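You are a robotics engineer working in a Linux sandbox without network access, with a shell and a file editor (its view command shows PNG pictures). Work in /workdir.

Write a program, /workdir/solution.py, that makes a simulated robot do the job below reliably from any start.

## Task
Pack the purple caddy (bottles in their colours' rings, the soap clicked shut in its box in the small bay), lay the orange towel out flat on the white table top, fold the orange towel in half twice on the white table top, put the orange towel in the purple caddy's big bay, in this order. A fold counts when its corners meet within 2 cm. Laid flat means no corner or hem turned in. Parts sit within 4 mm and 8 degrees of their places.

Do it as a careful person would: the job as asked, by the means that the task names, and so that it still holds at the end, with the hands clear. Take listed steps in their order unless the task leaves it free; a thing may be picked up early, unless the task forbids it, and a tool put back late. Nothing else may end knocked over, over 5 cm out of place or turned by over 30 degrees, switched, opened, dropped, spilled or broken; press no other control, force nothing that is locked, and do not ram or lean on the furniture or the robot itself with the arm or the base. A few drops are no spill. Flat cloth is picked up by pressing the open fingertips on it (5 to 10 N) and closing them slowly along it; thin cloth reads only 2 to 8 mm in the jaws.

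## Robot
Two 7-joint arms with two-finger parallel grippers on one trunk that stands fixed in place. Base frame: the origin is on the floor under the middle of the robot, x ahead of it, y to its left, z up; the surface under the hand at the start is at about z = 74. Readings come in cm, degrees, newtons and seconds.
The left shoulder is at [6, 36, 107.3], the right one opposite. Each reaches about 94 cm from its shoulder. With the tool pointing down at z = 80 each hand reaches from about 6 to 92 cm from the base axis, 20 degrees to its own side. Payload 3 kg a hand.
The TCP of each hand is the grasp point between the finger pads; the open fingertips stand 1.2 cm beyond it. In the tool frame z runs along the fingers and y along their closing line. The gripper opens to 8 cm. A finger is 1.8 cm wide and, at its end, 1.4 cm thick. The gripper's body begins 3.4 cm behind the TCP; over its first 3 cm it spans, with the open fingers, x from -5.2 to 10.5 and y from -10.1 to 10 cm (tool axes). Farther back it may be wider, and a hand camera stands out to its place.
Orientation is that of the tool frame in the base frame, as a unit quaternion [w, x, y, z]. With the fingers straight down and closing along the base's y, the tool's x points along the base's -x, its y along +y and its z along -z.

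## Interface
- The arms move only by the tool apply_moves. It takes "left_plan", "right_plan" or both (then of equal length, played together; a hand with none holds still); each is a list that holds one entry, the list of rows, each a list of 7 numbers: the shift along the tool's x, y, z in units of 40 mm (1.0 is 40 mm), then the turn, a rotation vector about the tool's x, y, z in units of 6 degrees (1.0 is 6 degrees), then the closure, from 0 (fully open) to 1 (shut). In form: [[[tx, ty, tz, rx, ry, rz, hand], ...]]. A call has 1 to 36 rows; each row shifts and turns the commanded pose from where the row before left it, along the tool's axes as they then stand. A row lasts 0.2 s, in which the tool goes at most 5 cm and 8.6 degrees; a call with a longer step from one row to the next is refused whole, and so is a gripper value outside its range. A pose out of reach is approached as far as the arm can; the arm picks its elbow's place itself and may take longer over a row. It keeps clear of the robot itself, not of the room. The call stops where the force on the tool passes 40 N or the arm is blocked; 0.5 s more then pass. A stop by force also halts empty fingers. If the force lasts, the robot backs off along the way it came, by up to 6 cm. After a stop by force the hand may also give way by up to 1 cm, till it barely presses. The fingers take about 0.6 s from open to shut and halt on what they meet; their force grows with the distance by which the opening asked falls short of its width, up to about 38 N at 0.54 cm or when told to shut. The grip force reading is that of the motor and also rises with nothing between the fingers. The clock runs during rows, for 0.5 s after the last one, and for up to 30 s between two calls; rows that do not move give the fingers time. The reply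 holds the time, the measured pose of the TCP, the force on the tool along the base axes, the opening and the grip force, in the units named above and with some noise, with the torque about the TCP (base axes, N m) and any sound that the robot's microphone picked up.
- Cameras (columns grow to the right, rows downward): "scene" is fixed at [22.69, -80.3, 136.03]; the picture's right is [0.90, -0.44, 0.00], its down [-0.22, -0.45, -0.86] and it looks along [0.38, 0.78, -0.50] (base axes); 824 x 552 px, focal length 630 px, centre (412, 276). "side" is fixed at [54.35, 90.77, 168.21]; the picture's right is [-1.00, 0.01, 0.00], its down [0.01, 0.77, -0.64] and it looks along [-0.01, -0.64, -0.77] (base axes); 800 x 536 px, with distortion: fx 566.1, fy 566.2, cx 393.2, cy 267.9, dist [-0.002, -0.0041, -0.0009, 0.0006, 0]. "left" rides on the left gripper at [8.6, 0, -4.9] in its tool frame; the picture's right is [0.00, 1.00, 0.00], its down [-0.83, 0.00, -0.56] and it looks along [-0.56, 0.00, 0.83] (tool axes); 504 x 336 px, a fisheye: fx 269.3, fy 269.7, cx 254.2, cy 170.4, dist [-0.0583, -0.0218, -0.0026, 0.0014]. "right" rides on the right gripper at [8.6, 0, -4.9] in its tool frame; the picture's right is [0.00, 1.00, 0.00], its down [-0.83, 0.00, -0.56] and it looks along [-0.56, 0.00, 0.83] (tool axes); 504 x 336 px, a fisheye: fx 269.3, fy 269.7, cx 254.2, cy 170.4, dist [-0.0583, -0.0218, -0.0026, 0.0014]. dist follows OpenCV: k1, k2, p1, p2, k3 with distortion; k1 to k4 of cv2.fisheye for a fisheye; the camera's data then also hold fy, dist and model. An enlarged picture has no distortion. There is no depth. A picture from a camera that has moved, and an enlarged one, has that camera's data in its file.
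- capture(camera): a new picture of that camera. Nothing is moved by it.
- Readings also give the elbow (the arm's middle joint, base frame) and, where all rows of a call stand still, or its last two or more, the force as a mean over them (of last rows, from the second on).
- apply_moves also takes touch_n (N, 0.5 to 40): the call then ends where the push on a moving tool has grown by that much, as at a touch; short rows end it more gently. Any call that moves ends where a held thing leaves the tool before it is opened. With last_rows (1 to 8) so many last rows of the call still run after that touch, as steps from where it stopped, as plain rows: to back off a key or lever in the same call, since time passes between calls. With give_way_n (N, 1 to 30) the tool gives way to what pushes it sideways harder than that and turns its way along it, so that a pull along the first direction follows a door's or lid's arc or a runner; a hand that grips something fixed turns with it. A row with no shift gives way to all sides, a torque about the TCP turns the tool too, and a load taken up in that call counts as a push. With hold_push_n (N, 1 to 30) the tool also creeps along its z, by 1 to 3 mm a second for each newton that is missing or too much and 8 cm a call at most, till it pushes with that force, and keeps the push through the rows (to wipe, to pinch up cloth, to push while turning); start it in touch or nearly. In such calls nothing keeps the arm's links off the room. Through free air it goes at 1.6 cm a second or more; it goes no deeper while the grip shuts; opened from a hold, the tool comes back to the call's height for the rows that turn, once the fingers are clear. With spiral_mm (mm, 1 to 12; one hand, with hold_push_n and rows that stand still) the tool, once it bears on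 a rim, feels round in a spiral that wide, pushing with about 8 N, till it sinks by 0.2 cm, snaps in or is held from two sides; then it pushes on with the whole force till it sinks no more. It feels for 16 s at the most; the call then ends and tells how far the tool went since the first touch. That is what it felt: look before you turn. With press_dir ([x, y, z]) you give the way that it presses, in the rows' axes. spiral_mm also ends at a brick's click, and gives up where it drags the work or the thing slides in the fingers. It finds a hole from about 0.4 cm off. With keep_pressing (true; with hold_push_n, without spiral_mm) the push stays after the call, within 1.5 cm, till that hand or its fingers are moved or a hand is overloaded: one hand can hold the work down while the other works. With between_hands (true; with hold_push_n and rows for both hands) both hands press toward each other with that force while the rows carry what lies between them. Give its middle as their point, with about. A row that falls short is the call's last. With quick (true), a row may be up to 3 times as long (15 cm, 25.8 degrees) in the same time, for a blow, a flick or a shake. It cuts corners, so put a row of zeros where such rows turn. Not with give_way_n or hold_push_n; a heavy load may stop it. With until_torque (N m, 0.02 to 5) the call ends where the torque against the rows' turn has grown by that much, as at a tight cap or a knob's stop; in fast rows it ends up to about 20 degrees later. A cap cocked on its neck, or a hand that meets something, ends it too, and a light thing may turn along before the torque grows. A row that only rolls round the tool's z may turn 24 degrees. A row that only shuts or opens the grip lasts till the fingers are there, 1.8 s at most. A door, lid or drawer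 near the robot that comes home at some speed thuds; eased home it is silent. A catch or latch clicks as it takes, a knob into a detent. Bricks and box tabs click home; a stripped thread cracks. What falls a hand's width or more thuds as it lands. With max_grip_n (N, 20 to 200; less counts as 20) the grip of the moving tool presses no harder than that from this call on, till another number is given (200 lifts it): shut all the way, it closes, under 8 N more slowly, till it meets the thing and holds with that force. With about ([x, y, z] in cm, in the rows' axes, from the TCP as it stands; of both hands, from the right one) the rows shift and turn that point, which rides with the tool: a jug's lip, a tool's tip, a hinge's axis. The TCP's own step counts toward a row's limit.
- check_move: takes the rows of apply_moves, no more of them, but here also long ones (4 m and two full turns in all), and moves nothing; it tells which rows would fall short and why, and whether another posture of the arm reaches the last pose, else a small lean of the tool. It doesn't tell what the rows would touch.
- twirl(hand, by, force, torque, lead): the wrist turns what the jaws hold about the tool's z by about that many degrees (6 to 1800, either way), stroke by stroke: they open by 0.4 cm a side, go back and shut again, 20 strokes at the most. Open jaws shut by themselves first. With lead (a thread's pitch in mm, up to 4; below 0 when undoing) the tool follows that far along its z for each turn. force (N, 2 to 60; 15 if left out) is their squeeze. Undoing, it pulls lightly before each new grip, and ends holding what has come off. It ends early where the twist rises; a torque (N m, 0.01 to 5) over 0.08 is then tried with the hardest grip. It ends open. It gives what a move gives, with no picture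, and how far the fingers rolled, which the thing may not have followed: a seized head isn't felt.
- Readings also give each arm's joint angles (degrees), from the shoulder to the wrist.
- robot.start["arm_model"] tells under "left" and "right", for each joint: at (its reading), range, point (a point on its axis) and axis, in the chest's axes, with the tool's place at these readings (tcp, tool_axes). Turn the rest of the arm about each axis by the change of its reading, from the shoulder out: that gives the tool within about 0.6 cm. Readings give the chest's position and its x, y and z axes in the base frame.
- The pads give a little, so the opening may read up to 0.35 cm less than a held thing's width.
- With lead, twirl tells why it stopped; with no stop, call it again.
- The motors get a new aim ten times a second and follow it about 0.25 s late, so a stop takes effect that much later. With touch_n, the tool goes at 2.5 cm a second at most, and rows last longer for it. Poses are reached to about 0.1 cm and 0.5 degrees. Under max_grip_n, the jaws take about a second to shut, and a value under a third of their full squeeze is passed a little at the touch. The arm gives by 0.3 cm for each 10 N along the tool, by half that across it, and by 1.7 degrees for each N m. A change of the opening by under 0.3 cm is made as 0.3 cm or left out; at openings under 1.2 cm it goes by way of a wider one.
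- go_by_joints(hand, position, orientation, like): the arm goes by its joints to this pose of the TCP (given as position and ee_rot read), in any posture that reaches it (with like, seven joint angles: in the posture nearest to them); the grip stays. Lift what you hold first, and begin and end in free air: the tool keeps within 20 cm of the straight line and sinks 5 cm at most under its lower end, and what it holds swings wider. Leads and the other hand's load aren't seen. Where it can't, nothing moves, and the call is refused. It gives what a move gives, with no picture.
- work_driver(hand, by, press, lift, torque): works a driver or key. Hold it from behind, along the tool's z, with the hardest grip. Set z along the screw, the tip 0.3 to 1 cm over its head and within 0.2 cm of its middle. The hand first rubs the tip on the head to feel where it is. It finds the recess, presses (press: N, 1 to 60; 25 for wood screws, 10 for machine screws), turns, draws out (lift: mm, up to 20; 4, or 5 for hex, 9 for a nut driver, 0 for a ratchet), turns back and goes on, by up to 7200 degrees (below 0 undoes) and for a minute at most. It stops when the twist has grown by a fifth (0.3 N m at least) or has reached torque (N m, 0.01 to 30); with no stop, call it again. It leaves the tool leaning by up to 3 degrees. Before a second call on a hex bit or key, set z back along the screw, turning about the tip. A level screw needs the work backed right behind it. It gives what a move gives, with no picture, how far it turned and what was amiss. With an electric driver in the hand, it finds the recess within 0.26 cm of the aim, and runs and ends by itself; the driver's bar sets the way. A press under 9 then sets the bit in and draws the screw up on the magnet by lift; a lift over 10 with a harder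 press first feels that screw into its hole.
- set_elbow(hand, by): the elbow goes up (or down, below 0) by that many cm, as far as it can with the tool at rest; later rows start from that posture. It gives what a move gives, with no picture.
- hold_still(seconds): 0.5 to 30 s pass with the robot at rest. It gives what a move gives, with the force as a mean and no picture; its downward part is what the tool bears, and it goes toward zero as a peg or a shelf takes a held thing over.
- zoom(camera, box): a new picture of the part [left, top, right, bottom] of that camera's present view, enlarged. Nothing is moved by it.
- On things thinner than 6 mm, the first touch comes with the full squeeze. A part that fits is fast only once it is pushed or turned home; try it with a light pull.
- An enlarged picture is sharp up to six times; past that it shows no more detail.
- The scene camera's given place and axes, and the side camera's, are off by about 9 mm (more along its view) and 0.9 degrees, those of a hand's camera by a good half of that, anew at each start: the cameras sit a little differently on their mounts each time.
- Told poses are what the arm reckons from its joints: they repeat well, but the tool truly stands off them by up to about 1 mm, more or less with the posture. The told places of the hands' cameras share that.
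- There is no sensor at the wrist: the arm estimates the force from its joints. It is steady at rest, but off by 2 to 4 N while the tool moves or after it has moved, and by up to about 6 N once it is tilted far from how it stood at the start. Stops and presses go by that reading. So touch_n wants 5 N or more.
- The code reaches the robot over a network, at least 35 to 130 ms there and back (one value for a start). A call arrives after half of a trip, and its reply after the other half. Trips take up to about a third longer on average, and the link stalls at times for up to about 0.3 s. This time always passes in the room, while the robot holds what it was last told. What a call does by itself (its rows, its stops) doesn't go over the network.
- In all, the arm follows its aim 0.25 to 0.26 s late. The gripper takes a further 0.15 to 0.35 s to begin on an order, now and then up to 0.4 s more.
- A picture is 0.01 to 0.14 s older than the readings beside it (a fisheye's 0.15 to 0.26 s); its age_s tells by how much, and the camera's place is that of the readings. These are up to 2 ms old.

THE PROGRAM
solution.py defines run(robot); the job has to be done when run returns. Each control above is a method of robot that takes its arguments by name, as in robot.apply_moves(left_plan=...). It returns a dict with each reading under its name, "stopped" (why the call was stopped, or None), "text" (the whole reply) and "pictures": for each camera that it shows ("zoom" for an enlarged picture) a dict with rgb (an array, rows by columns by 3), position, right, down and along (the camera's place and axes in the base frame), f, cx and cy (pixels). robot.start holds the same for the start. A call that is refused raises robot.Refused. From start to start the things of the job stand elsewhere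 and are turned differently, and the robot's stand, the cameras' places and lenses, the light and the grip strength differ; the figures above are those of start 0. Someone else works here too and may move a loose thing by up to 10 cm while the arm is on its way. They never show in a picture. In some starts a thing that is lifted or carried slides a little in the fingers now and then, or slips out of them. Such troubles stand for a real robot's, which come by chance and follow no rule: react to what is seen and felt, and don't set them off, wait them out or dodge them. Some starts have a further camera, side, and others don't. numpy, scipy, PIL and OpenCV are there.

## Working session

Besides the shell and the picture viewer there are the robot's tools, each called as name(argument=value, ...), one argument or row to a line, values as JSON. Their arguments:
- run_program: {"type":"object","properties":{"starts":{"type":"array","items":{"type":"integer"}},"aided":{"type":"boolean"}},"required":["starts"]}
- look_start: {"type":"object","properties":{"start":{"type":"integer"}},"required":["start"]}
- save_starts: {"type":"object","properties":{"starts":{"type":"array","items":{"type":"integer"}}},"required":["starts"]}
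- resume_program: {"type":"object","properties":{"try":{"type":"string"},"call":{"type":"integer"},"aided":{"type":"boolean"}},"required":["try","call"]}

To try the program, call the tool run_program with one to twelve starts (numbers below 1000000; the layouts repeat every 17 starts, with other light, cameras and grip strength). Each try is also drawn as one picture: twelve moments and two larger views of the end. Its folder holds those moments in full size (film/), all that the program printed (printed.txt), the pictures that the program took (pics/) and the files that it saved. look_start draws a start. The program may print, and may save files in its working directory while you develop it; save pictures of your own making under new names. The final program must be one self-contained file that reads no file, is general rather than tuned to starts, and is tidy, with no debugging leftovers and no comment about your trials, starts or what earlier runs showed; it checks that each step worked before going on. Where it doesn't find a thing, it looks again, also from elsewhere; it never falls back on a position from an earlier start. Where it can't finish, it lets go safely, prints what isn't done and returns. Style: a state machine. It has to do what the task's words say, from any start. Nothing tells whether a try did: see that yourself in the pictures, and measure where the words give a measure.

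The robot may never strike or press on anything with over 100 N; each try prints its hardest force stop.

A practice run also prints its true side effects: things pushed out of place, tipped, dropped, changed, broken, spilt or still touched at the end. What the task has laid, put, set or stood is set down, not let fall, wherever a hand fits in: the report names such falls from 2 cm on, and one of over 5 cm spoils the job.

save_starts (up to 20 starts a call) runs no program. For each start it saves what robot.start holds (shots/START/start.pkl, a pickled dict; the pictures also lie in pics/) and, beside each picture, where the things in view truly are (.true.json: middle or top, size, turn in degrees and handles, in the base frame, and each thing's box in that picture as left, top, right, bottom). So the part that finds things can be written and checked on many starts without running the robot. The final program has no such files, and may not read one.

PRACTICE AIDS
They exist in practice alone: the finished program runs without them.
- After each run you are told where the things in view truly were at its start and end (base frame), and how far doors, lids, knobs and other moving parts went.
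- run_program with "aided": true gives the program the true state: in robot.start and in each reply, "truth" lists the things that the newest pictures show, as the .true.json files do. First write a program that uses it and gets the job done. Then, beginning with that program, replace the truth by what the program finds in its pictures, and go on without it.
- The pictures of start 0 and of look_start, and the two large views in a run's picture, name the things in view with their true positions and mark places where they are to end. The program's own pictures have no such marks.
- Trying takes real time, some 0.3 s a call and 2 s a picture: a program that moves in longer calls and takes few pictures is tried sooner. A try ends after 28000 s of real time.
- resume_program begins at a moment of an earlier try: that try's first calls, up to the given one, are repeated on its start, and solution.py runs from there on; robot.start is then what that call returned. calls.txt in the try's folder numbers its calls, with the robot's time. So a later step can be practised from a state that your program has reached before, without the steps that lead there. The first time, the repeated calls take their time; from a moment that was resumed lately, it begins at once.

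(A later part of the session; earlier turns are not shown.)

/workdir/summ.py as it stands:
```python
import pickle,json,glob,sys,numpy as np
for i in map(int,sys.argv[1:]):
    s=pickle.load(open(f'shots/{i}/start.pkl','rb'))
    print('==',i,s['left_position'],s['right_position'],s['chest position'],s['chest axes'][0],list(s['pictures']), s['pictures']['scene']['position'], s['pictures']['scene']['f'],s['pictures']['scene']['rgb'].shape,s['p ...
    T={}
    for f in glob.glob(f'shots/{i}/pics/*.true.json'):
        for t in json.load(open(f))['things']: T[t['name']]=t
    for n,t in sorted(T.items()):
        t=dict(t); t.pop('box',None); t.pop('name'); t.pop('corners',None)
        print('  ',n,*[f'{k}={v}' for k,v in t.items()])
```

```bash
cd /workdir && cat dev/core.py
```

```text
"""Pack the caddy, then spread, fold and stow the towel.

Lengths are in cm and angles in degrees, in the robot's base frame.
"""
from dataclasses import dataclass, field, replace

import cv2
import numpy as np
from scipy import ndimage
from scipy.optimize import least_squares
from scipy.spatial.transform import Rotation

HANDS = ("left", "right")
SIDE = {"left": 1.0, "right": -1.0}
OTHER = {"left": "right", "right": "left"}
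SHOULDER = {h: np.array([6.0, 36.0 * SIDE[h], 107.3]) for h in HANDS}
TABLE_Z = 74.0
TIP = 1.2                    # the fingertips stand this far beyond the TCP
FULL_OPENING = 8.0
UP = np.array([0.0, 0.0, 1.0])
FINGERS_DOWN = np.diag([-1.0, 1.0, -1.0])


class Setback(Exception):
    """A step did not work; the state machine looks again and goes on from there."""


# ---------------------------------------------------------------- geometry

def unit(v):
    v = np.asarray(v, float)
    return v / max(np.linalg.norm(v), 1e-9)


def norm(v):
    return float(np.linalg.norm(v))


def heading(v):
    return float(np.degrees(np.arctan2(v[1], v[0])))


def direction(angle):
    return np.array([np.cos(np.radians(angle)), np.sin(np.radians(angle))])


def wrap(angle, period=360.0):
    return (angle + period / 2) % period - period / 2


def at(xy, z):
    return np.array([xy[0], xy[1], z], float)


def turn(rotvec):
    return Rotation.from_rotvec(np.asarray(rotvec, float), degrees=True).as_matrix()


def turn_z(angle):
    return turn([0.0, 0.0, angle])


@dataclass(frozen=True)
class Pose:
    """A tool pose: place, turn about the vertical, and the way the fingertips lean."""
    p: np.ndarray
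    yaw: float = 0.0
    lean: np.ndarray = field(default_factory=lambda: np.zeros(2))

    @property
    def R(self):
        return turn([self.lean[1], -self.lean[0], 0.0]) @ turn_z(self.yaw) @ FINGERS_DOWN

    @staticmethod
    def of(p, R):
        z = R[:, 2]
        lean = unit(z[:2]) * np.degrees(np.arctan2(norm(z[:2]), -z[2]))
        level = turn([lean[1], -lean[0], 0.0]).T @ R
        return Pose(np.array(p, float), heading(-level[:, 0]), lean)

    def moved(self, shift):
        return replace(self, p=self.p + shift)

    def raised(self, height):
        return self.moved(UP * height)

    def at_height(self, z):
        return replace(self, p=at(self.p, z))

    def toward(self, other, s):
        return Pose(self.p + s * (other.p - self.p), self.yaw + s * (other.yaw - self.yaw),
                    self.lean + s * (other.lean - self.lean))


def wrist_roll(hand, pose):
    """The tool's turn, counted from the middle of the last joint's range."""
    middle = heading(pose.p - 20.7 * pose.R[:, 2] - SHOULDER[hand]) - 45.0 * SIDE[hand]
    return wrap(pose.yaw - middle), middle


def unwound(hand, pose):
    roll, middle = wrist_roll(hand, pose)
    return replace(pose, yaw=middle + roll)


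def reach_margin(hand, pose):
    """How easily the arm takes this pose, in cm; below zero it does not."""
    z = pose.R[:, 2]
    back = SHOULDER[hand] - (pose.p - 20.7 * z)
    along = back @ z
    span = np.hypot(norm(back - along * z) - 8.8, along)
    return min(70.5 - span, span - 24.0, (160.0 - abs(wrist_roll(hand, pose)[0])) / 3.0)


def leaned_out(hand, p, yaw, least=2.0):
    """A pose at p for carrying cloth: fingers down, or leaned away from the shoulder to get there."""
    away = unit((np.asarray(p) - SHOULDER[hand])[:2])
    poses = [Pose(np.array(p, float), yaw, away * angle) for angle in range(0, 50, 5)]
    return next((q for q in poses if reach_margin(hand, q) >= least), poses[-1])


# ------------------------------------------------------------------- robot

class Arm:
    """The joints of one arm, after the model that the robot gives of itself."""

    def __init__(self, hand, model, chest):
        self.hand, self.rest, self.limits = hand, np.array(model["at"]), np.array(model["range"])
        self.axes = np.array([unit(axis) for axis in model["axis"]])
        self.points = np.array(model["point"] + [model["tcp"]]) + chest
        self.tool = Rotation.from_matrix(np.array(model["tool_axes"]).T).as_matrix()

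    def forward(self, joints):
        """The tool's place and axes, and their rates with the joints."""
        R, axes, points = np.eye(3), [], [self.points[0]]
        turns = turn(self.axes * (joints - self.rest)[:, None])
        for axis, step, link in zip(self.axes, turns, np.diff(self.points, axis=0)):
            axes.append(R @ axis)
            R = R @ step
            points.append(points[-1] + R @ link)
        rates = np.cross(axes, points[-1] - np.array(points[:-1]))
        return points[-1], R @ self.tool, np.hstack([rates / 30.0, axes]).T

    def posture(self, pose):
        """Joint angles for this pose with the elbow up and the arm as little twisted as can be."""
        pose, side = unwound(self.hand, pose), SIDE[self.hand]
        azimuth = heading(pose.p - 20.7 * pose.R[:, 2] - SHOULDER[self.hand])
        joints = np.array([-side * azimuth, 20.0, 0.0, 110.0, 0.0, 50.0, side * (pose.yaw - azimuth)])
        twist = np.diag([0.0, 0.0, 0.01, 0.0, 0.01, 0.0, 0.0])
        for _ in range(25):
            p, R, rates = self.forward(joints)
            error = np.r_[(pose.p - p) / 30.0, Rotation.from_matrix(pose.R @ R.T).as_rotvec()]
            change = np.linalg.lstsq(np.vstack([rates, twist, 0.02 * np.eye(7)]),
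                                     np.r_[error, -twist @ np.radians(joints), np.zeros(7)], rcond=None)[0]
            joints = joints + np.degrees(change) * min(1.0, 0.4 / max(abs(change).max(), 1e-9))
        return joints


class Rig:
    """The two arms, driven by poses instead of rows."""

    def __init__(self, robot):
        self.robot = robot
        self.state = dict(robot.start)
        self.opening = {h: FULL_OPENING if self.width(h) > 1.5 else 0.0 for h in HANDS}
        self.aim = {h: self.pose(h) for h in HANDS}
        self.sounds = ""
        self.arms = {h: Arm(h, robot.start["arm_model"][h], robot.start["chest position"]) for h in HANDS}

    def pose(self, hand):
        w, x, y, z = self.state[hand + "_ee_rot"]
        R = Rotation.from_quat([x, y, z, w]).as_matrix()
        return unwound(hand, Pose.of(self.state[hand + "_position"], R))

    def width(self, hand):
        return self.state[hand + "_gripper_width"]

    def force(self, hand):
        return np.array(self.state[hand + "_force"])

    def note(self, reply):
        self.state.update(reply)
        self.sounds += " ".join(line for line in reply["text"].lower().splitlines() if line.startswith("heard"))
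        return reply

    def row(self, hand, a, b):
        Ra = a.R
        spin = Rotation.from_matrix(Ra.T @ b.R).as_rotvec(degrees=True)
        closure = 1.0 - self.opening[hand] / FULL_OPENING
        return [float(v) for v in (*(Ra.T @ (b.p - a.p) / 4.0), *(spin / 6.0), closure)]

    def play(self, plans, **options):
        """Runs the rows; returns why they stopped early, or None."""
        for first in range(0, len(next(iter(plans.values()))), 36):
            rows = {h + "_plan": [plan[first:first + 36]] for h, plan in plans.items()}
            reply = self.note(self.robot.apply_moves(**rows, **options))
            if reply["stopped"]:
                return reply["stopped"]
        return None

    def move(self, paths, step=4.5, **options):
        """Leads each hand through its poses, all hands in step."""
        paths = {h: [unwound(h, q) for q in (path if isinstance(path, list) else [path])]
                 for h, path in paths.items()}
        now = {h: self.aim[h] for h in paths}
        plans = {h: [] for h in paths}
        for k in range(len(next(iter(paths.values())))):
            count = max(max(norm(path[k].p - now[h].p) / step,
                            np.hypot(path[k].yaw - now[h].yaw, norm(path[k].lean - now[h].lean)) / 8.0)
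                        for h, path in paths.items())
            count = max(1, int(np.ceil(count)))
            for h, path in paths.items():
                line = [now[h].toward(path[k], i / count) for i in range(count + 1)]
                plans[h] += [self.row(h, a, b) for a, b in zip(line, line[1:])]
                now[h] = path[k]
        stopped = self.play(plans, **options)
        for h in paths:
            reached = self.pose(h)
            arrived = not stopped and norm(reached.p - now[h].p) < 0.6
            self.aim[h] = now[h] if arrived and "hold_push_n" not in options else reached
        return stopped

    def go(self, paths, step=4.5, **options):
        """A move through free air that has to arrive."""
        stopped = self.move(paths, step, **options)
        for h, path in paths.items():
            goal = path[-1] if isinstance(path, list) else path
            if stopped or norm(self.pose(h).p - goal.p) > 1.5:
                raise Setback(f"the {h} hand did not get to {np.round(goal.p, 1)}: {stopped}")

    def untwist(self, hand, tolerance=20.0):
        """Brings the arm, which winds up on its ways, back to its plain posture. Only in free air."""
        pose = self.aim[hand]
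        plain = self.arms[hand].posture(pose)
        if abs(plain - self.state[hand + "_joint angles"]).max() > tolerance:
            x, y, z, w = Rotation.from_matrix(pose.R).as_quat()
            try:
                self.note(self.robot.go_by_joints(hand=hand, position=pose.p.tolist(),
                                                  orientation=[w, x, y, z], like=plain.tolist()))
            except self.robot.Refused as refusal:
                print(f"the {hand} arm keeps its posture: {refusal}")

    def settle(self, hand, goal):
        """Takes out what is left between the tool and its goal."""
        for _ in range(2):
            error = goal.p - self.pose(hand).p
            if norm(error) < 0.04:
                break
            self.move({hand: replace(goal, p=self.aim[hand].p + error)})

    def grip(self, openings, rows=1, **options):
        """Drives the jaws to these openings, spread over so many rows."""
        plans = {}
        for h, opening in openings.items():
            steps = np.linspace(self.opening[h] if opening < self.opening[h] else self.width(h),
                                opening, rows + 1)[1:].clip(0.0, FULL_OPENING)
            plans[h] = [[0.0] * 6 + [float(1.0 - w / FULL_OPENING)] for w in steps]
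            self.opening[h] = opening
        self.play(plans, **options)

    def wait(self, seconds):
        self.note(self.robot.hold_still(seconds=seconds))
```

```bash
cd /workdir && cat dev/view.py dev/dbg.py dev/x_pack.py lib.py
```

```text
# ---------------------------------------------------------------- pictures

# colour: middle hue, spread of hue, least saturation
COLOURS = {"orange": (27, 11, 0.36), "pink": (333, 23, 0.17), "yellow": (52, 13, 0.22),
           "purple": (257, 25, 0.17), "green": (170, 22, 0.25), "red": (3, 12, 0.38)}
FINGER_SLOPE = 0.29          # the fingers hide what lies lower than this in a hand's picture


class View:
    """One picture with its camera; `mount` corrects the camera's told place and axes."""

    def __init__(self, picture, mount=np.zeros(6), white=None, fingers=True):
        self.rgb, self.fingers = picture["rgb"], fingers
        self.focal = np.array([picture["f"], picture.get("fy", picture["f"])], float)
        self.centre = np.array([picture["cx"], picture["cy"]], float)
        self.fisheye = np.array(picture["dist"][:4]) if picture.get("model") == "fisheye" else None
        axes = np.array([picture["right"], picture["down"], picture["along"]], float).T
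        self.told = np.array(picture["position"], float), Rotation.from_matrix(axes).as_matrix()
        self.remount(mount)
        self.white = self.find_white() if white is None else white

    def remount(self, mount):
        self.p = self.told[0] + self.told[1] @ mount[:3]
        self.R = self.told[1] @ turn(mount[3:])

    def find_white(self):
        """The tint of the picture's bright greys, which are mostly the table."""
        pixels = cv2.blur(self.rgb, (5, 5))[::3, ::3].reshape(-1, 3).astype(float)
        top = pixels.max(axis=1)
        grey = pixels[(np.ptp(pixels, axis=1) < 0.22 * top) & (top < 250) & (top > 40)]
        if len(grey) < 50:
            return np.ones(3)
        grey = grey[grey.sum(axis=1) >= np.median(grey.sum(axis=1))]
        return np.median(grey / grey.mean(axis=1, keepdims=True), axis=0)

    def local(self, points):
        return (np.asarray(points, float) - self.p) @ self.R

    def project(self, points):
        local = self.local(points)
        if self.fisheye is None:
            return local[..., :2] / np.maximum(local[..., 2:], 1e-3) * self.focal + self.centre
        radius = np.maximum(np.linalg.norm(local[..., :2], axis=-1, keepdims=True), 1e-9)
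        angle = np.arctan2(radius, local[..., 2:])
        bent = angle * np.polyval(np.r_[self.fisheye[::-1], 1.0], angle ** 2)
        return local[..., :2] / radius * np.where(angle < 1.0, bent, 10.0) * self.focal + self.centre

    def sample(self, points, blur=0.7):
        """The colours at these points of the room (a grid), without the tint, and which of them are seen."""
        pixels = self.project(points).astype(np.float32)
        smooth = cv2.GaussianBlur(self.rgb.astype(np.float32), (0, 0), blur) / self.white.astype(np.float32)
        seen = ((pixels > 1.0) & (pixels < np.array(self.rgb.shape[1::-1]) - 2.0)).all(axis=-1)
        if self.fingers:
            local = self.local(points)
            seen &= local[..., 1] < FINGER_SLOPE * local[..., 2]
        return cv2.remap(smooth, pixels.clip(-9.0, 9999.0), None, cv2.INTER_LINEAR), seen

    def cast(self, rays, z):
        """Where these rays from the camera meet the level z."""
        return self.p[:2] + rays[..., :2] * (z - self.p[2]) / np.minimum(rays[..., 2:], -1e-3)


class Chart:
    """What one view shows of the level z between two corners, laid out as a grid of cells."""

    def __init__(self, view, low, high, z=TABLE_Z, cell=0.2, blur=0.7):
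        self.view, self.low, self.z, self.cell = view, np.array(low, float), z, cell
        x, y = np.meshgrid(np.arange(low[0], high[0], cell), np.arange(low[1], high[1], cell), indexing="ij")
        self.xy = np.stack([x, y], axis=-1)
        self.rgb, self.seen = view.sample(np.stack([x, y, np.full_like(x, z)], axis=-1), blur)
        self.seen[[0, -1]] = self.seen[:, [0, -1]] = False
        self.hue, self.saturation, self.brightness = cv2.split(cv2.cvtColor(self.rgb, cv2.COLOR_RGB2HSV))

    def disc(self, radius):
        size = 2 * max(1, int(round(radius / self.cell))) + 1
        return cv2.getStructuringElement(cv2.MORPH_ELLIPSE, (size, size))

    def grown(self, mask, radius):
        """The mask with its border moved out by radius (or in, below zero)."""
        change = cv2.dilate if radius > 0 else cv2.erode
        return change(mask.astype(np.uint8), self.disc(abs(radius))) > 0

    def mask(self, colour, speck=0.2):
        middle, spread, least = COLOURS[colour]
        mask = (abs(wrap(self.hue - middle)) < spread) & (self.saturation > least) & (self.brightness > 15)
        return self.grown(self.grown(mask & self.seen, -speck), speck)

    def parts(self, mask, gap, least):
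        """The mask's parts of at least that area, largest first; gaps up to that width are bridged."""
        labels, count = ndimage.label(self.grown(mask, gap / 2))
        areas = np.bincount(labels[mask], minlength=count + 1) * self.cell ** 2
        return [mask & (labels == k) for k in np.argsort(-areas) if k and areas[k] >= least]

    def cells(self, xy):
        index = np.round((np.asarray(xy) - self.low) / self.cell).astype(int)
        return tuple(np.moveaxis(index.clip(0, np.array(self.seen.shape) - 1), -1, 0))

    def border(self, mask):
        contours, _ = cv2.findContours(mask.astype(np.uint8), cv2.RETR_EXTERNAL, cv2.CHAIN_APPROX_NONE)
        return np.concatenate(contours)[:, 0, ::-1] * self.cell + self.low

    def inside(self, points):
        """The cells within the convex hull of these points."""
        corners = np.round((points - self.low) / self.cell).astype(np.int32)[:, ::-1]
        mask = np.zeros(self.seen.shape, np.uint8)
        return cv2.fillConvexPoly(mask, cv2.convexHull(np.ascontiguousarray(corners)), 1) > 0


BEARINGS = direction(np.arange(0.0, 360.0, 7.5))


class Outline:
    """How far a patch of a chart extends along each bearing, kept as rays of its camera."""

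    def __init__(self, chart, mask):
        self.view, self.z = chart.view, chart.z
        border = chart.border(mask)
        tips = border[np.argmax(border @ BEARINGS, axis=0)]
        whole = chart.grown(chart.seen, -2.0 * chart.cell)[chart.cells(tips)]
        self.bearings, self.whole = BEARINGS[:, whole], whole.mean()
        tips = tips[whole] + 0.4 * chart.cell * self.bearings.T
        self.rays = self.view.local(np.column_stack([tips, np.full(len(tips), self.z)]))
        self.middle = chart.xy[mask].mean(axis=0)
        self.weight = 20.0 / max(20.0, norm(at(self.middle, self.z) - self.view.p))

    def misfit(self, points):
        """By how much the patch passes the outline of the body with these points."""
        seen = (self.view.cast(self.rays @ self.view.R.T, self.z) * self.bearings.T).sum(axis=1)
        return seen - (self.view.cast(points - self.view.p, self.z) @ self.bearings).max(axis=0)


def solid(*slices):
    """Points round a body given as rounded rectangles: height, from x, to x, half width, corner radius."""
    arcs = direction(np.arange(7.5, 360.0, 15.0)).T
    return np.concatenate([np.column_stack([np.where(arcs[:, 0] > 0, x1 - r, x0 + r) + r * arcs[:, 0],
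                                            np.sign(arcs[:, 1]) * (half - r) + r * arcs[:, 1],
                                            np.full(len(arcs), z)]) for z, x0, x1, half, r in slices])

# ---- development helpers
import time as _time, pickle as _pickle
_T0 = _time.time()
def log(*a):
    print('[%4.0f]' % (_time.time() - _T0), *[np.round(x, 2).tolist() if isinstance(x, np.ndarray) else (round(x, 2) if isinstance(x, float) else x) for x in a], flush=True)
def truth(rig, cam='scene'):
    r = rig.robot.capture(camera=cam)
    return {t['name']: t for t in r.get('truth', [])}
def st(rig, tag, hands=HANDS):
    log(tag, rig.state['time_s'], *[f"{h[0]} {rig.state[h+'_position']} F{rig.state[h+'_force']} w{rig.width(h)} J{np.round(rig.state[h+'_joint angles']).astype(int).tolist()}" for h in hands], rig.sounds, rig.state.get('stopped') and rig.state['stopped'][:90]); rig.sounds = ''

PARK = {h: Pose(np.array([28., 58. * SIDE[h], 108.]), 30. * SIDE[h]) for h in HANDS}
def best(hand, pairs, yaws):
    """pairs: list of (p, yaw) ; the same flip for all"""
    c = []
    for flip in yaws:
        for pitch in (0, 10, 20, 30, -10, -20, -30):
            ps = [Pose(np.array(p, float), y + flip, direction(y + flip) * pitch) for p, y in pairs]
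            c.append((min(min(reach_margin(hand, q), reach_margin(hand, q.at_height(97)), 4) for q in ps) - abs(pitch) * 0.05 - abs(wrist_roll(hand, ps[0])[0]) * 0.001, ps))
    return max(c, key=lambda t: t[0])

def carry(rig, hand, g, d, pre, rel, high=97., touch=True):
    rig.opening[hand] = pre
    rig.go({hand: [rig.aim[hand].at_height(max(high, rig.aim[hand].p[2])), g.at_height(high), g.raised(3)], OTHER[hand]: [PARK[OTHER[hand]]] * 3})
    rig.go({hand: g}, 1.5)
    rig.grip({hand: 0.0}); st(rig, 'grip', [hand])
    rig.go({hand: [g.at_height(high), d.at_height(high), d.raised(3.5)]}); rig.settle(hand, d.raised(3.5)); st(rig, 'above', [hand])
    rig.robot.capture(camera=hand)
    rig.move({hand: d.raised(-0.3 if touch else 0)}, 0.4, touch_n=8); st(rig, 'down', [hand])
    rig.grip({hand: rel}); st(rig, 'rel', [hand])
    rig.go({hand: rig.aim[hand].at_height(high - 5)})
    rig.robot.capture(camera=hand)

def pack(rig):
    T = {t['name']: t for t in rig.robot.start['truth']}
    C = np.array(T['bath caddy']['centre'])
    relay = [C[0] - 17, C[1] + 22]
    def transfer(p, yaw, z, q, qyaw, qz, flips, pre, rel, lock=False):
        opts = []
        for h in HANDS:
            for f in ((0, 180) if not lock else (0,)):
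                for f2 in (0, 180) if lock else (0,):
                    m, ps = best(h, [(at(p, z), yaw + f2), (at(q, qz), qyaw + f)], flips if not lock else (0,))
                    opts.append((m, h, ps))
        m, h, ps = max(opts, key=lambda t: t[0])
        if m > 0: carry(rig, h, *ps, pre, rel); return
        m, ps = best('left', [(at(p, z), yaw), (at(relay, z), -90)], (0, 180)); log('relay', m)
        carry(rig, 'left', *ps, pre, rel)
        m, ps = max([best('right', [(at(relay, z), -90 + f), (at(q, qz), qyaw)], (0,) if lock else flips) for f in (0, 180)], key=lambda t: t[0])
        carry(rig, 'right', *ps, pre, rel)
    transfer(T['rinse bottle']['centre'], 0, 82.2, C + [-16.4, -8.0, 0], 0, 82.7, (0, 90, -90), 6.5, 5.0)
    transfer(T['shampoo bottle']['centre'], 0, 82.2, C + [-16.4, -2.1, 0], 90, 82.7, (0, 180), 6.5, 5.0)
    s, b, l = T['soap bar'], T['soap box'], T['soap box lid']
    m, ps = max([best('left', [(at(s['centre'], 77.2), s['yaw'] + f), (at(b['centre'], 79.0), b['yaw'])], (0, 180)) for f in (0, 180)], key=lambda t: t[0])
    carry(rig, 'left', *ps, 5.5, 5.0, 90., touch=False)
    m, ps = max([best('left', [(at(l['centre'], 76.2), l['yaw'] + f), (at(b['centre'], 77.4), b['yaw'])], (0, 180)) for f in (0, 180)], key=lambda t: t[0])
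    carry(rig, 'left', *ps, 7.5, 7.0, 90.)
    t = truth(rig, 'left'); log(t.get('soap box lid'), t.get('soap box'), t.get('soap bar'))
    rig.opening['left'] = 1.0
    rig.go({'left': ps[1].at_height(82)})
    rig.move({'left': ps[1].at_height(78)}, 0.2, touch_n=30); st(rig, 'press', ['left']); print(rig.state['text'])
    rig.go({'left': ps[1].at_height(88)})
    t = truth(rig, 'left'); log(t.get('soap box lid'), t.get('soap box'), t.get('soap bar'))
    transfer(b['centre'], b['yaw'], 78.0, C + [-16.4, 6.2, 0], -90, 78.5, (0,), 7.5, 7.0, lock=True)
    rig.go({h: PARK[h] for h in HANDS})
    t = truth(rig); log(t)

def run(robot):
    rig = Rig(robot)
    pack(rig)
import json, glob, pickle, numpy as np
from PIL import Image
def load(*parts):
    g = {'__name__': 'lib'}
    exec(compile(''.join(open(f'/workdir/dev/{p}.py').read() for p in parts), 'all', 'exec'), g)
    return g
def pic(path):
    p = json.load(open(path[:-4] + '.json')); p['rgb'] = np.array(Image.open(path).convert('RGB')); return p
def things(i):
    T = {}
    for f in glob.glob(f'/workdir/shots/{i}/pics/*.true.json'):
        for t in json.load(open(f))['things']: T[t['name']] = t
    return T
```

```bash
cd /workdir && cat dev/x_cloth.py; cat /tmp/shapes.py; cat solution.py | sed -n '410,520p'; python3 summ.py 0 3 10; nproc; free -g
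```

```text
PARK = {h: Pose(np.array([28., 50. * SIDE[h], 108.]), 10. * SIDE[h]) for h in HANDS}
def corners(rig, tag='', cam='scene'):
    t = truth(rig, cam).get('orange towel')
    if t is None:
        t = truth(rig, 'side').get('orange towel')
    if t is None: log(tag, 'no truth'); return None
    log(tag, t['own_corners'], 'open', t.get('lies_open'), 'top', t['top_z'], {k: v for k, v in t.items() if k not in ('own_corners', 'lies_open', 'top_z', 'name', 'corners', 'centre')})
    return np.array(t['own_corners'])

def shot(rig, h, tag=''):
    r = rig.robot.capture(camera=h)
    t = {t['name']: t for t in r.get('truth', [])}.get('orange towel')
    if t: log('   true', tag, t['own_corners'], 'open', t.get('lies_open'), 'top', t['top_z']); rig.true = np.array(t['own_corners'])
    return View(r['pictures'][h])

def pinch(rig, poses, w=6.5, z0=77.5, rows=8, sink=0.25):
    for h in poses: rig.opening[h] = w
    rig.go({h: q.at_height(max(84, min(rig.aim[h].p[2], 90))) for h, q in poses.items()})
    for h in poses: rig.untwist(h)
    rig.go({h: q.at_height(z0) for h, q in poses.items()})
    for h, q in poses.items():
        rig.move({h: q.at_height(75.35)}, 0.35, touch_n=7)
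    st(rig, 'down', poses)
    rig.move({h: rig.aim[h].raised(-sink) for h in poses}); st(rig, 'sunk', poses)
    plans = {h: [[0, 0, 0.001, 0, 0, 0, float(1 - x / 8)] for x in np.linspace(w, 0, rows + 1)[1:]] + [[0.] * 6 + [1.]] for h in poses}
    s = rig.play(plans)
    for h in poses: rig.opening[h] = 0.
    if s:
        st(rig, 'stop', poses); rig.grip({h: 0. for h in poses})
        for h in poses: rig.aim[h] = rig.pose(h)
    st(rig, 'pinched', poses)

def press(rig, P, z0=78., extra=0.1):
    for h in P: rig.opening[h] = 0.
    rig.go({h: P[h].at_height(86) for h in P})
    for h in P: rig.untwist(h)
    rig.go({h: P[h].at_height(z0) for h in P})
    for h in P: rig.move({h: P[h].at_height(75.4)}, 0.35, touch_n=7)
    rig.move({h: rig.aim[h].raised(-extra) for h in P}); st(rig, 'press', P)

def flip(hand, p, yaw, lean=np.zeros(2), pref=0):
    return max([Pose(np.array(p, float), yaw + f, lean) for f in (0, 180)], key=lambda q: -abs(wrap(q.yaw - pref)))

class Towel:
    def __init__(s, view, C):
        s.chart = ch = Chart(C + [-27, 11.7], C + [45, 82], 74.5)
        m, ok = view.sample(view.mask('orange'), ch.points)
        m = cv2.morphologyEx(((m > 0.5) & ok).astype(np.uint8), cv2.MORPH_OPEN, ch.disc(0.3))
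        big = largest_part(cv2.morphologyEx(np.pad(m, 20), cv2.MORPH_CLOSE, ch.disc(2.6))[20:-20, 20:-20] > 0)
        s.mask = ndimage.binary_fill_holes(big)
        s.edge = ch.contour(s.mask); s.pts = ch.xy[s.mask]; s.area = len(s.pts) * 0.04
    def inward(s, p, r=5.0):
        near = s.pts[np.linalg.norm(s.pts - p, axis=1) < r]
        return unit(near.mean(0) - p), len(near) * 0.04 / (np.pi * r * r)
    def extreme(s, d):
        return s.edge[np.argmax(s.edge @ d)]
    def tips(s, r=4.0):
        fill = ndimage.convolve(s.mask.astype(float), s.chart.disc(r) / s.chart.disc(r).sum(), mode='constant')
        ij = np.round((s.edge - s.chart.low) / 0.2).astype(int); f = fill[ij[:, 0], ij[:, 1]]
        out = []
        for k in np.argsort(f):
            if f[k] < 0.42 and all(norm(s.edge[k] - q) > 5 for q, _ in out): out.append((s.edge[k], f[k]))
        return out

def overview(rig, h, xy, C, z=112):
    rig.go({h: [rig.aim[h].at_height(max(95, rig.aim[h].p[2])), Pose(at(xy, z), 0, np.array([-20., 0]))]})
    t = Towel(shot(rig, h, 'over'), C); log('area', t.area, 'tips', [(np.round(p, 1).tolist(), round(float(f), 2)) for p, f in t.tips()])
    return t

def grab_tip(rig, h, t, p, C, depth=4.0):
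    d, _ = t.inward(p)
    g = flip(h, at(p + d * depth, 90), heading(d), pref=-60 * SIDE[h])
    if reach_margin(h, g) < 0: g = replace(g, yaw=g.yaw + 180)
    rig.go({h: [rig.aim[h].at_height(max(rig.aim[h].p[2], 92)), g]})
    t = Towel(shot(rig, h, 'close'), C)
    p2 = min(t.tips(), key=lambda q: norm(q[0] - p))[0]
    d, f = t.inward(p2); log('tip', p, p2, d, f)
    pinch(rig, {h: flip(h, at(p2 + d * depth, 76), heading(d), pref=g.yaw)})
    shot(rig, h, 'pinched')

def watch(rig, h, p):
    s = SIDE[h]
    return Pose(np.array([36., p[1] + 42 * s, 100]), -75. * s, direction(-75. * s) * 40)

def two(rig, x, z, mid, gap, step=3, yaw=-90, **k):
    xs = np.atleast_1d(x); zs = np.atleast_1d(z)
    return rig.move({h: [Pose(np.array([a, mid + SIDE[h] * gap / 2, b], float), yaw * SIDE[h]) for a, b in zip(xs, zs)] for h in HANDS}, step, **k)

def peek(rig, cam, p, r=12, tag=''):
    v = View(rig.robot.start['pictures'][cam] if cam in rig.robot.start.get('pictures', {}) else rig.cams[cam]) if cam in ('scene', 'side') and False else rig.cams[cam]
    c = v.project(np.array(p, float)); s = r * v.focal[0] / norm(np.array(p) - v.p)
    H, W = v.rgb.shape[:2]
    box = [int(max(0, c[0] - s)), int(max(0, c[1] - s * .75)), int(min(W, c[0] + s)), int(min(H, c[1] + s * .75))]
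    r = rig.robot.zoom(camera=cam, box=box)
    t = {t['name']: t for t in r.get('truth', [])}.get('orange towel')
    if t: log('   true', tag, t['own_corners'], 'open', t.get('lies_open'), 'top', t['top_z']); rig.true = np.array(t['own_corners'])

def cams(rig, *names):
    rig.cams = {n: View(rig.robot.capture(camera=n)['pictures'][n]) for n in names}
import sys; sys.path.insert(0,'/workdir')
from lib import *
import glob
g=load('core','view'); globals().update(g)
from scipy.sparse import lil_matrix
P0 = {
 'soap bar': ('yellow', [3.1,1.6,0.6, 3.3,1.8,0.8, 0.6, 2.8, 2.8,1.3,0.4], lambda p: solid((0,-p[0],p[0],p[1],p[2]),(p[6],-p[3],p[3],p[4],p[5]),(p[7],-p[3],p[3],p[4],p[5]),(3.4,-p[8],p[8],p[9],p[10]))),
 'soap box': ('pink', [4.0,2.4,0.5, 4.1,2.5,0.5], lambda p: solid((0,-p[0],p[0],p[1],p[2]),(3.6,-p[3],p[3],p[4],p[5]))),
 'soap box lid': ('pink', [4.45,2.85,0.7, 2.1, 4.1,2.5,0.5], lambda p: solid((0,-p[0],p[0],p[1],p[2]),(p[3],-p[0],p[0],p[1],p[2]),(2.6,-p[4],p[4],p[5],p[6]))),
 'bottle': (None, [1.9, 2.0, 7.5, 1.1, 8.8], lambda p: solid((0,-p[0],p[0],p[0],p[0]),(p[2],-p[1],p[1],p[1],p[1]),(p[4],-p[3],p[3],p[3],p[3]))),
 'bath caddy': ('purple', [19.8,11.3,1., 20,11.5,1.0,3.4, -12.8,19.5,11.5, 20,10.8], lambda p: solid((0,-p[0],p[0],p[1],p[2]),(p[6],-p[3],p[3],p[4],p[5]),(5.8,p[7],p[8],p[9],0.05),(5.8,p[10]-0.4,p[10],p[11],0.05))),
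}
obs=[]; cams=[]
for d in sorted(glob.glob('/workdir/runs/023_*')):
    rec,T=pickle.load(open(d+'/rec.pkl','rb')); white={}
    for h,tag,kind,picture,truth in rec:
        if (d,h) not in cams: cams.append((d,h))
        v=View(picture, white=white.get(h) if kind=='zoom' else None); white[h]=v.white
        for n,t in T.items():
            k='bottle' if 'bottle' in n else n
            if k not in P0 or (k=='bath caddy')!=(h=='right'): continue
            col=P0[k][0] or ('red' if 'rinse' in n else 'green')
            yaw=t['yaw']+(90 if k=='bath caddy' else 0); c=at(t['centre'],74)
            pts=P0[k][2](P0[k][1])@turn_z(yaw).T+c
            sh=v.cast(pts-v.p,74)
            if np.ptp(sh,axis=0).max()>70 or norm(c-v.p)>55: continue
            ch=Chart(v,sh.min(0)-3,sh.max(0)+3,cell=0.07 if kind=='zoom' and k!='bath caddy' else 0.12)
            m=ch.mask(col)&ch.grown(ch.inside(sh),1.5)
            ps=ch.parts(m,5.0 if k=='bottle' else 0.4,4)
            if not ps: continue
            o=Outline(ch,ps[0])
            if o.whole<0.3: continue
            obs.append((o,k,c,yaw,cams.index((d,h)),tag,kind,n))
print(len(obs),len(cams))
off={}; x0=[0.]*6*len(cams)
for k in P0: off[k]=len(x0); x0+=P0[k][1]
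x0=np.array(x0)
def res(x,split=False):
    S={k:P0[k][2](x[off[k]:off[k]+len(P0[k][1])]) for k in P0}; out=[]
    for o,k,c,yaw,ci,*_ in obs:
        o.view.remount(x[6*ci:6*ci+6]); out.append(o.weight*o.misfit(S[k]@turn_z(yaw).T+c))
    return out if split else np.concatenate(out+[(x-x0)*0.3])
sp=lil_matrix((len(res(x0)),len(x0))); r=0
for (o,k,c,yaw,ci,*_),e in zip(obs,res(x0,True)):
    sp[r:r+len(e),6*ci:6*ci+6]=1; sp[r:r+len(e),off[k]:off[k]+len(P0[k][1])]=1; r+=len(e)
for i in range(len(x0)): sp[r+i,i]=1
s=least_squares(res,x0,jac_sparsity=sp,loss='soft_l1',f_scale=0.1,max_nfev=30,diff_step=None)
s=least_squares(res,s.x,jac_sparsity=sp,loss='cauchy',f_scale=0.1,max_nfev=30)
for i,c in enumerate(cams): print(c[0][-8:],c[1],np.round(s.x[6*i:6*i+6],2))
for k in P0: print(k,np.round(s.x[off[k]:off[k]+len(P0[k][1])],2).tolist())
E=res(s.x,True)
for k in P0:
  for kind in ('full','zoom'):
    e=[ee for ee,o in zip(E,obs) if o[1]==k and o[6]==kind]
    if e: e=np.concatenate(e); print(k,kind,len(e),'med %.3f mad %.3f p90 %.2f p99 %.2f'%(np.median(e),np.median(abs(e)),*np.percentile(abs(e),[90,99])))

tiles=[]
S={k:P0[k][2](s.x[off[k]:off[k]+len(P0[k][1])]) for k in P0}
bad=sorted([(-np.percentile(abs(ee),80),i) for i,(ee,o) in enumerate(zip(E,obs)) if o[0].whole>0.6 and o[6]=='full'])
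print('bad',sum(b<-0.3 for b,_ in bad),len(bad))
for _,i in bad[:28]:
    o,k,c,yaw,ci,tag,kind,n=obs[i]; v=o.view; sh=v.cast(S[k]@turn_z(yaw).T+c-v.p,74); r=np.ptp(sh,axis=0).max()/2+2; mid=(sh.max(0)+sh.min(0))/2
    ch=Chart(v,mid-r,mid+r,cell=r/110); im=np.clip((ch.rgb/255)**0.7*255,0,255).astype(np.uint8)[:220,:220].copy()
    m=ch.mask(P0[k][0] or ('red' if 'rinse' in n else 'green')); im[(m&~ch.grown(m,-ch.cell))[:220,:220]]=(255,255,0); m=ch.inside(sh); im[(m&~ch.grown(m,-ch.cell))[:220,:220]]=(0,0,255)
    im[~ch.seen[:220,:220]]//=2
    cv2.putText(im,cams[ci][0][-4:]+tag[:9],(2,12),0,.45,(255,255,255)); tiles.append(im)
cv2.imwrite('/tmp/m.png',np.vstack([np.hstack(tiles[i:i+7]) for i in range(0,28,7)])[...,::-1])
pickle.dump({c:s.x[6*i:6*i+6] for i,c in enumerate(cams)},open('/tmp/mounts.pkl','wb'))
        q = Pose(at(p - at(direction(yaw), 0) * 4, 90), yaw)
        if p[1] > C[1] + 68 or reach_margin('left', q) < 1: continue
        if go('left', q): snap('left', n, p)
    go('left', Pose(at(M, 104), 0))
    for k, (yaw, z, back) in enumerate([(0, 92, 0), (90, 100, 6), (170, 92, 2), (90, 86, 0), (-60, 100, 5), (0, 106, -8)]):
        d = direction(yaw)
        q = Pose(at(F - d * back + [max(0, 42 - F[0]), 0], z), yaw)
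        if go('right', q): snap('right', f'cal{k}', at(F, 76), 12)
    pickle.dump((rec, T), open('rec.pkl', 'wb'))
== 0 [41.58, 46.13, 103.33] [53.94, -0.32, 103.11] [0.01, 0.01, 107.3] [1.0, 0.0004, 0.0] ['scene', 'right', 'left', 'side'] [ 22.69 -80.3  136.03] 629.7 (552, 824, 3) 269.3 fisheye (336, 504, 3)
   bath caddy centre=[58.0, -20.0, 76.9] size=[23.0, 40.0, 5.8] yaw=-90.0 tilt=0 foot_top_z=[74.0, 79.8]
   orange towel centre=[62.9, 10.8, 76.5] top_z=82.3 own_corners=[[58.4, 23.5, 75.6], [63.6, 11.7, 74.3], [70.8, -1.9, 74.3], [59.1, 18.1, 79.2]] lies_open=0.24
   purple caddy's big bay top=[61.4, -20.0, 74.5] size=[22.2, 32.4] yaw=-90.0
   rinse bottle centre=[40.2, 32.2, 79.5] size=[4.0, 4.0, 11.0] yaw=154.0 tilt=0 foot_top_z=[74.0, 85.0]
   shampoo bottle centre=[39.5, 53.9, 79.5] size=[4.0, 4.0, 11.0] yaw=-143.0 tilt=0 foot_top_z=[74.0, 85.0]
   soap bar centre=[59.1, 49.7, 75.7] size=[6.6, 3.6, 3.4] yaw=12.0 tilt=0 foot_top_z=[74.0, 77.4]
   soap box centre=[48.9, 44.8, 75.8] size=[8.2, 5.0, 3.6] yaw=101.0 tilt=0 foot_top_z=[74.0, 77.6]
   soap box lid centre=[60.2, 36.6, 75.3] size=[8.9, 5.7, 2.6] yaw=179.0 tilt=0 foot_top_z=[74.0, 76.6]
   white table top top=[68.5, 12.5, 74.0] size=[92.0, 69.0] yaw=-90.0
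== 3 [56.82, 15.63, 99.79] [55.51, -35.89, 102.29] [-0.01, -0.01, 107.3] [1.0, 0.0004, 0.0] ['scene', 'right', 'left', 'side'] [  13.13 -132.6   144.23] 758.3 (552, 824, 3) 269.3 fisheye (336, 504, 3)
   bath caddy centre=[73.0, -45.0, 76.9] size=[23.0, 40.0, 5.8] yaw=-90.0 tilt=0 foot_top_z=[74.0, 79.8]
   orange towel centre=[78.3, -13.0, 76.5] top_z=81.2 own_corners=[[72.3, -1.7, 76.2], [79.3, -12.3, 74.3], [87.0, -24.9, 74.3], [73.7, -5.2, 78.3]] lies_open=0.23
   purple caddy's big bay top=[76.4, -45.0, 74.5] size=[22.2, 32.4] yaw=-90.0
   rinse bottle centre=[56.0, 16.6, 79.5] size=[4.0, 4.0, 11.0] yaw=175.0 tilt=0 foot_top_z=[74.0, 85.0]
   shampoo bottle centre=[54.7, 26.7, 79.5] size=[4.0, 4.0, 11.0] yaw=-95.0 tilt=0 foot_top_z=[74.0, 85.0]
   soap bar centre=[58.6, 8.7, 75.7] size=[6.6, 3.6, 3.4] yaw=-72.0 tilt=0 foot_top_z=[74.0, 77.4]
   soap box centre=[73.4, 23.1, 75.8] size=[8.2, 5.0, 3.6] yaw=-35.0 tilt=0 foot_top_z=[74.0, 77.6]
   soap box lid centre=[85.7, 10.8, 75.3] size=[8.9, 5.7, 2.6] yaw=31.0 tilt=0 foot_top_z=[74.0, 76.6]
== 10 [63.95, 16.5, 102.33] [47.26, -29.5, 99.43] [0.0, -0.0, 107.3] [1.0, 0.0004, 0.0] ['scene', 'right', 'left', 'side'] [  15.58 -145.96  142.39] 758.3 (552, 824, 3) 269.3 fisheye (336, 504, 3)
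   bath caddy centre=[48.0, -50.0, 76.9] size=[23.0, 40.0, 5.8] yaw=-90.0 tilt=0 foot_top_z=[74.0, 79.8]
   floor fan vanes centre=[58.8, 51.9, 99.0] moves=turns axis=[0.87, -0.5, 0.0] pivot=[61.1, 50.5, 99.0] now=0.0 shut_open=[0.0, 180.0]
   orange towel centre=[50.8, -20.5, 76.6] top_z=81.1 own_corners=[[43.9, -11.3, 74.8], [51.8, -19.5, 74.3], [60.9, -31.7, 74.3], [45.8, -13.0, 78.8]] lies_open=0.22
   purple caddy's big bay top=[51.4, -50.0, 74.5] size=[22.2, 32.4] yaw=-90.0
   rinse bottle centre=[61.0, 9.2, 79.5] size=[4.0, 4.0, 11.0] yaw=-73.0 tilt=0 foot_top_z=[74.0, 85.0]
   shampoo bottle centre=[27.6, 19.6, 79.5] size=[4.0, 4.0, 11.0] yaw=165.0 tilt=0 foot_top_z=[74.0, 85.0]
   soap bar centre=[48.9, 10.4, 75.7] size=[6.6, 3.6, 3.4] yaw=-120.0 tilt=0 foot_top_z=[74.0, 77.4]
   soap box centre=[36.3, 16.4, 75.8] size=[8.2, 5.0, 3.6] yaw=89.0 tilt=0 foot_top_z=[74.0, 77.6]
   soap box lid centre=[33.1, 4.7, 75.3] size=[8.9, 5.7, 2.6] yaw=-167.0 tilt=0 foot_top_z=[74.0, 76.6]
   white table top top=[58.5, -17.5, 74.0] size=[92.0, 69.0] yaw=-90.0
2
               total        used        free      shared  buff/cache   available
Mem:               3           0           3           0           0           3
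Swap:              0           0           0
```

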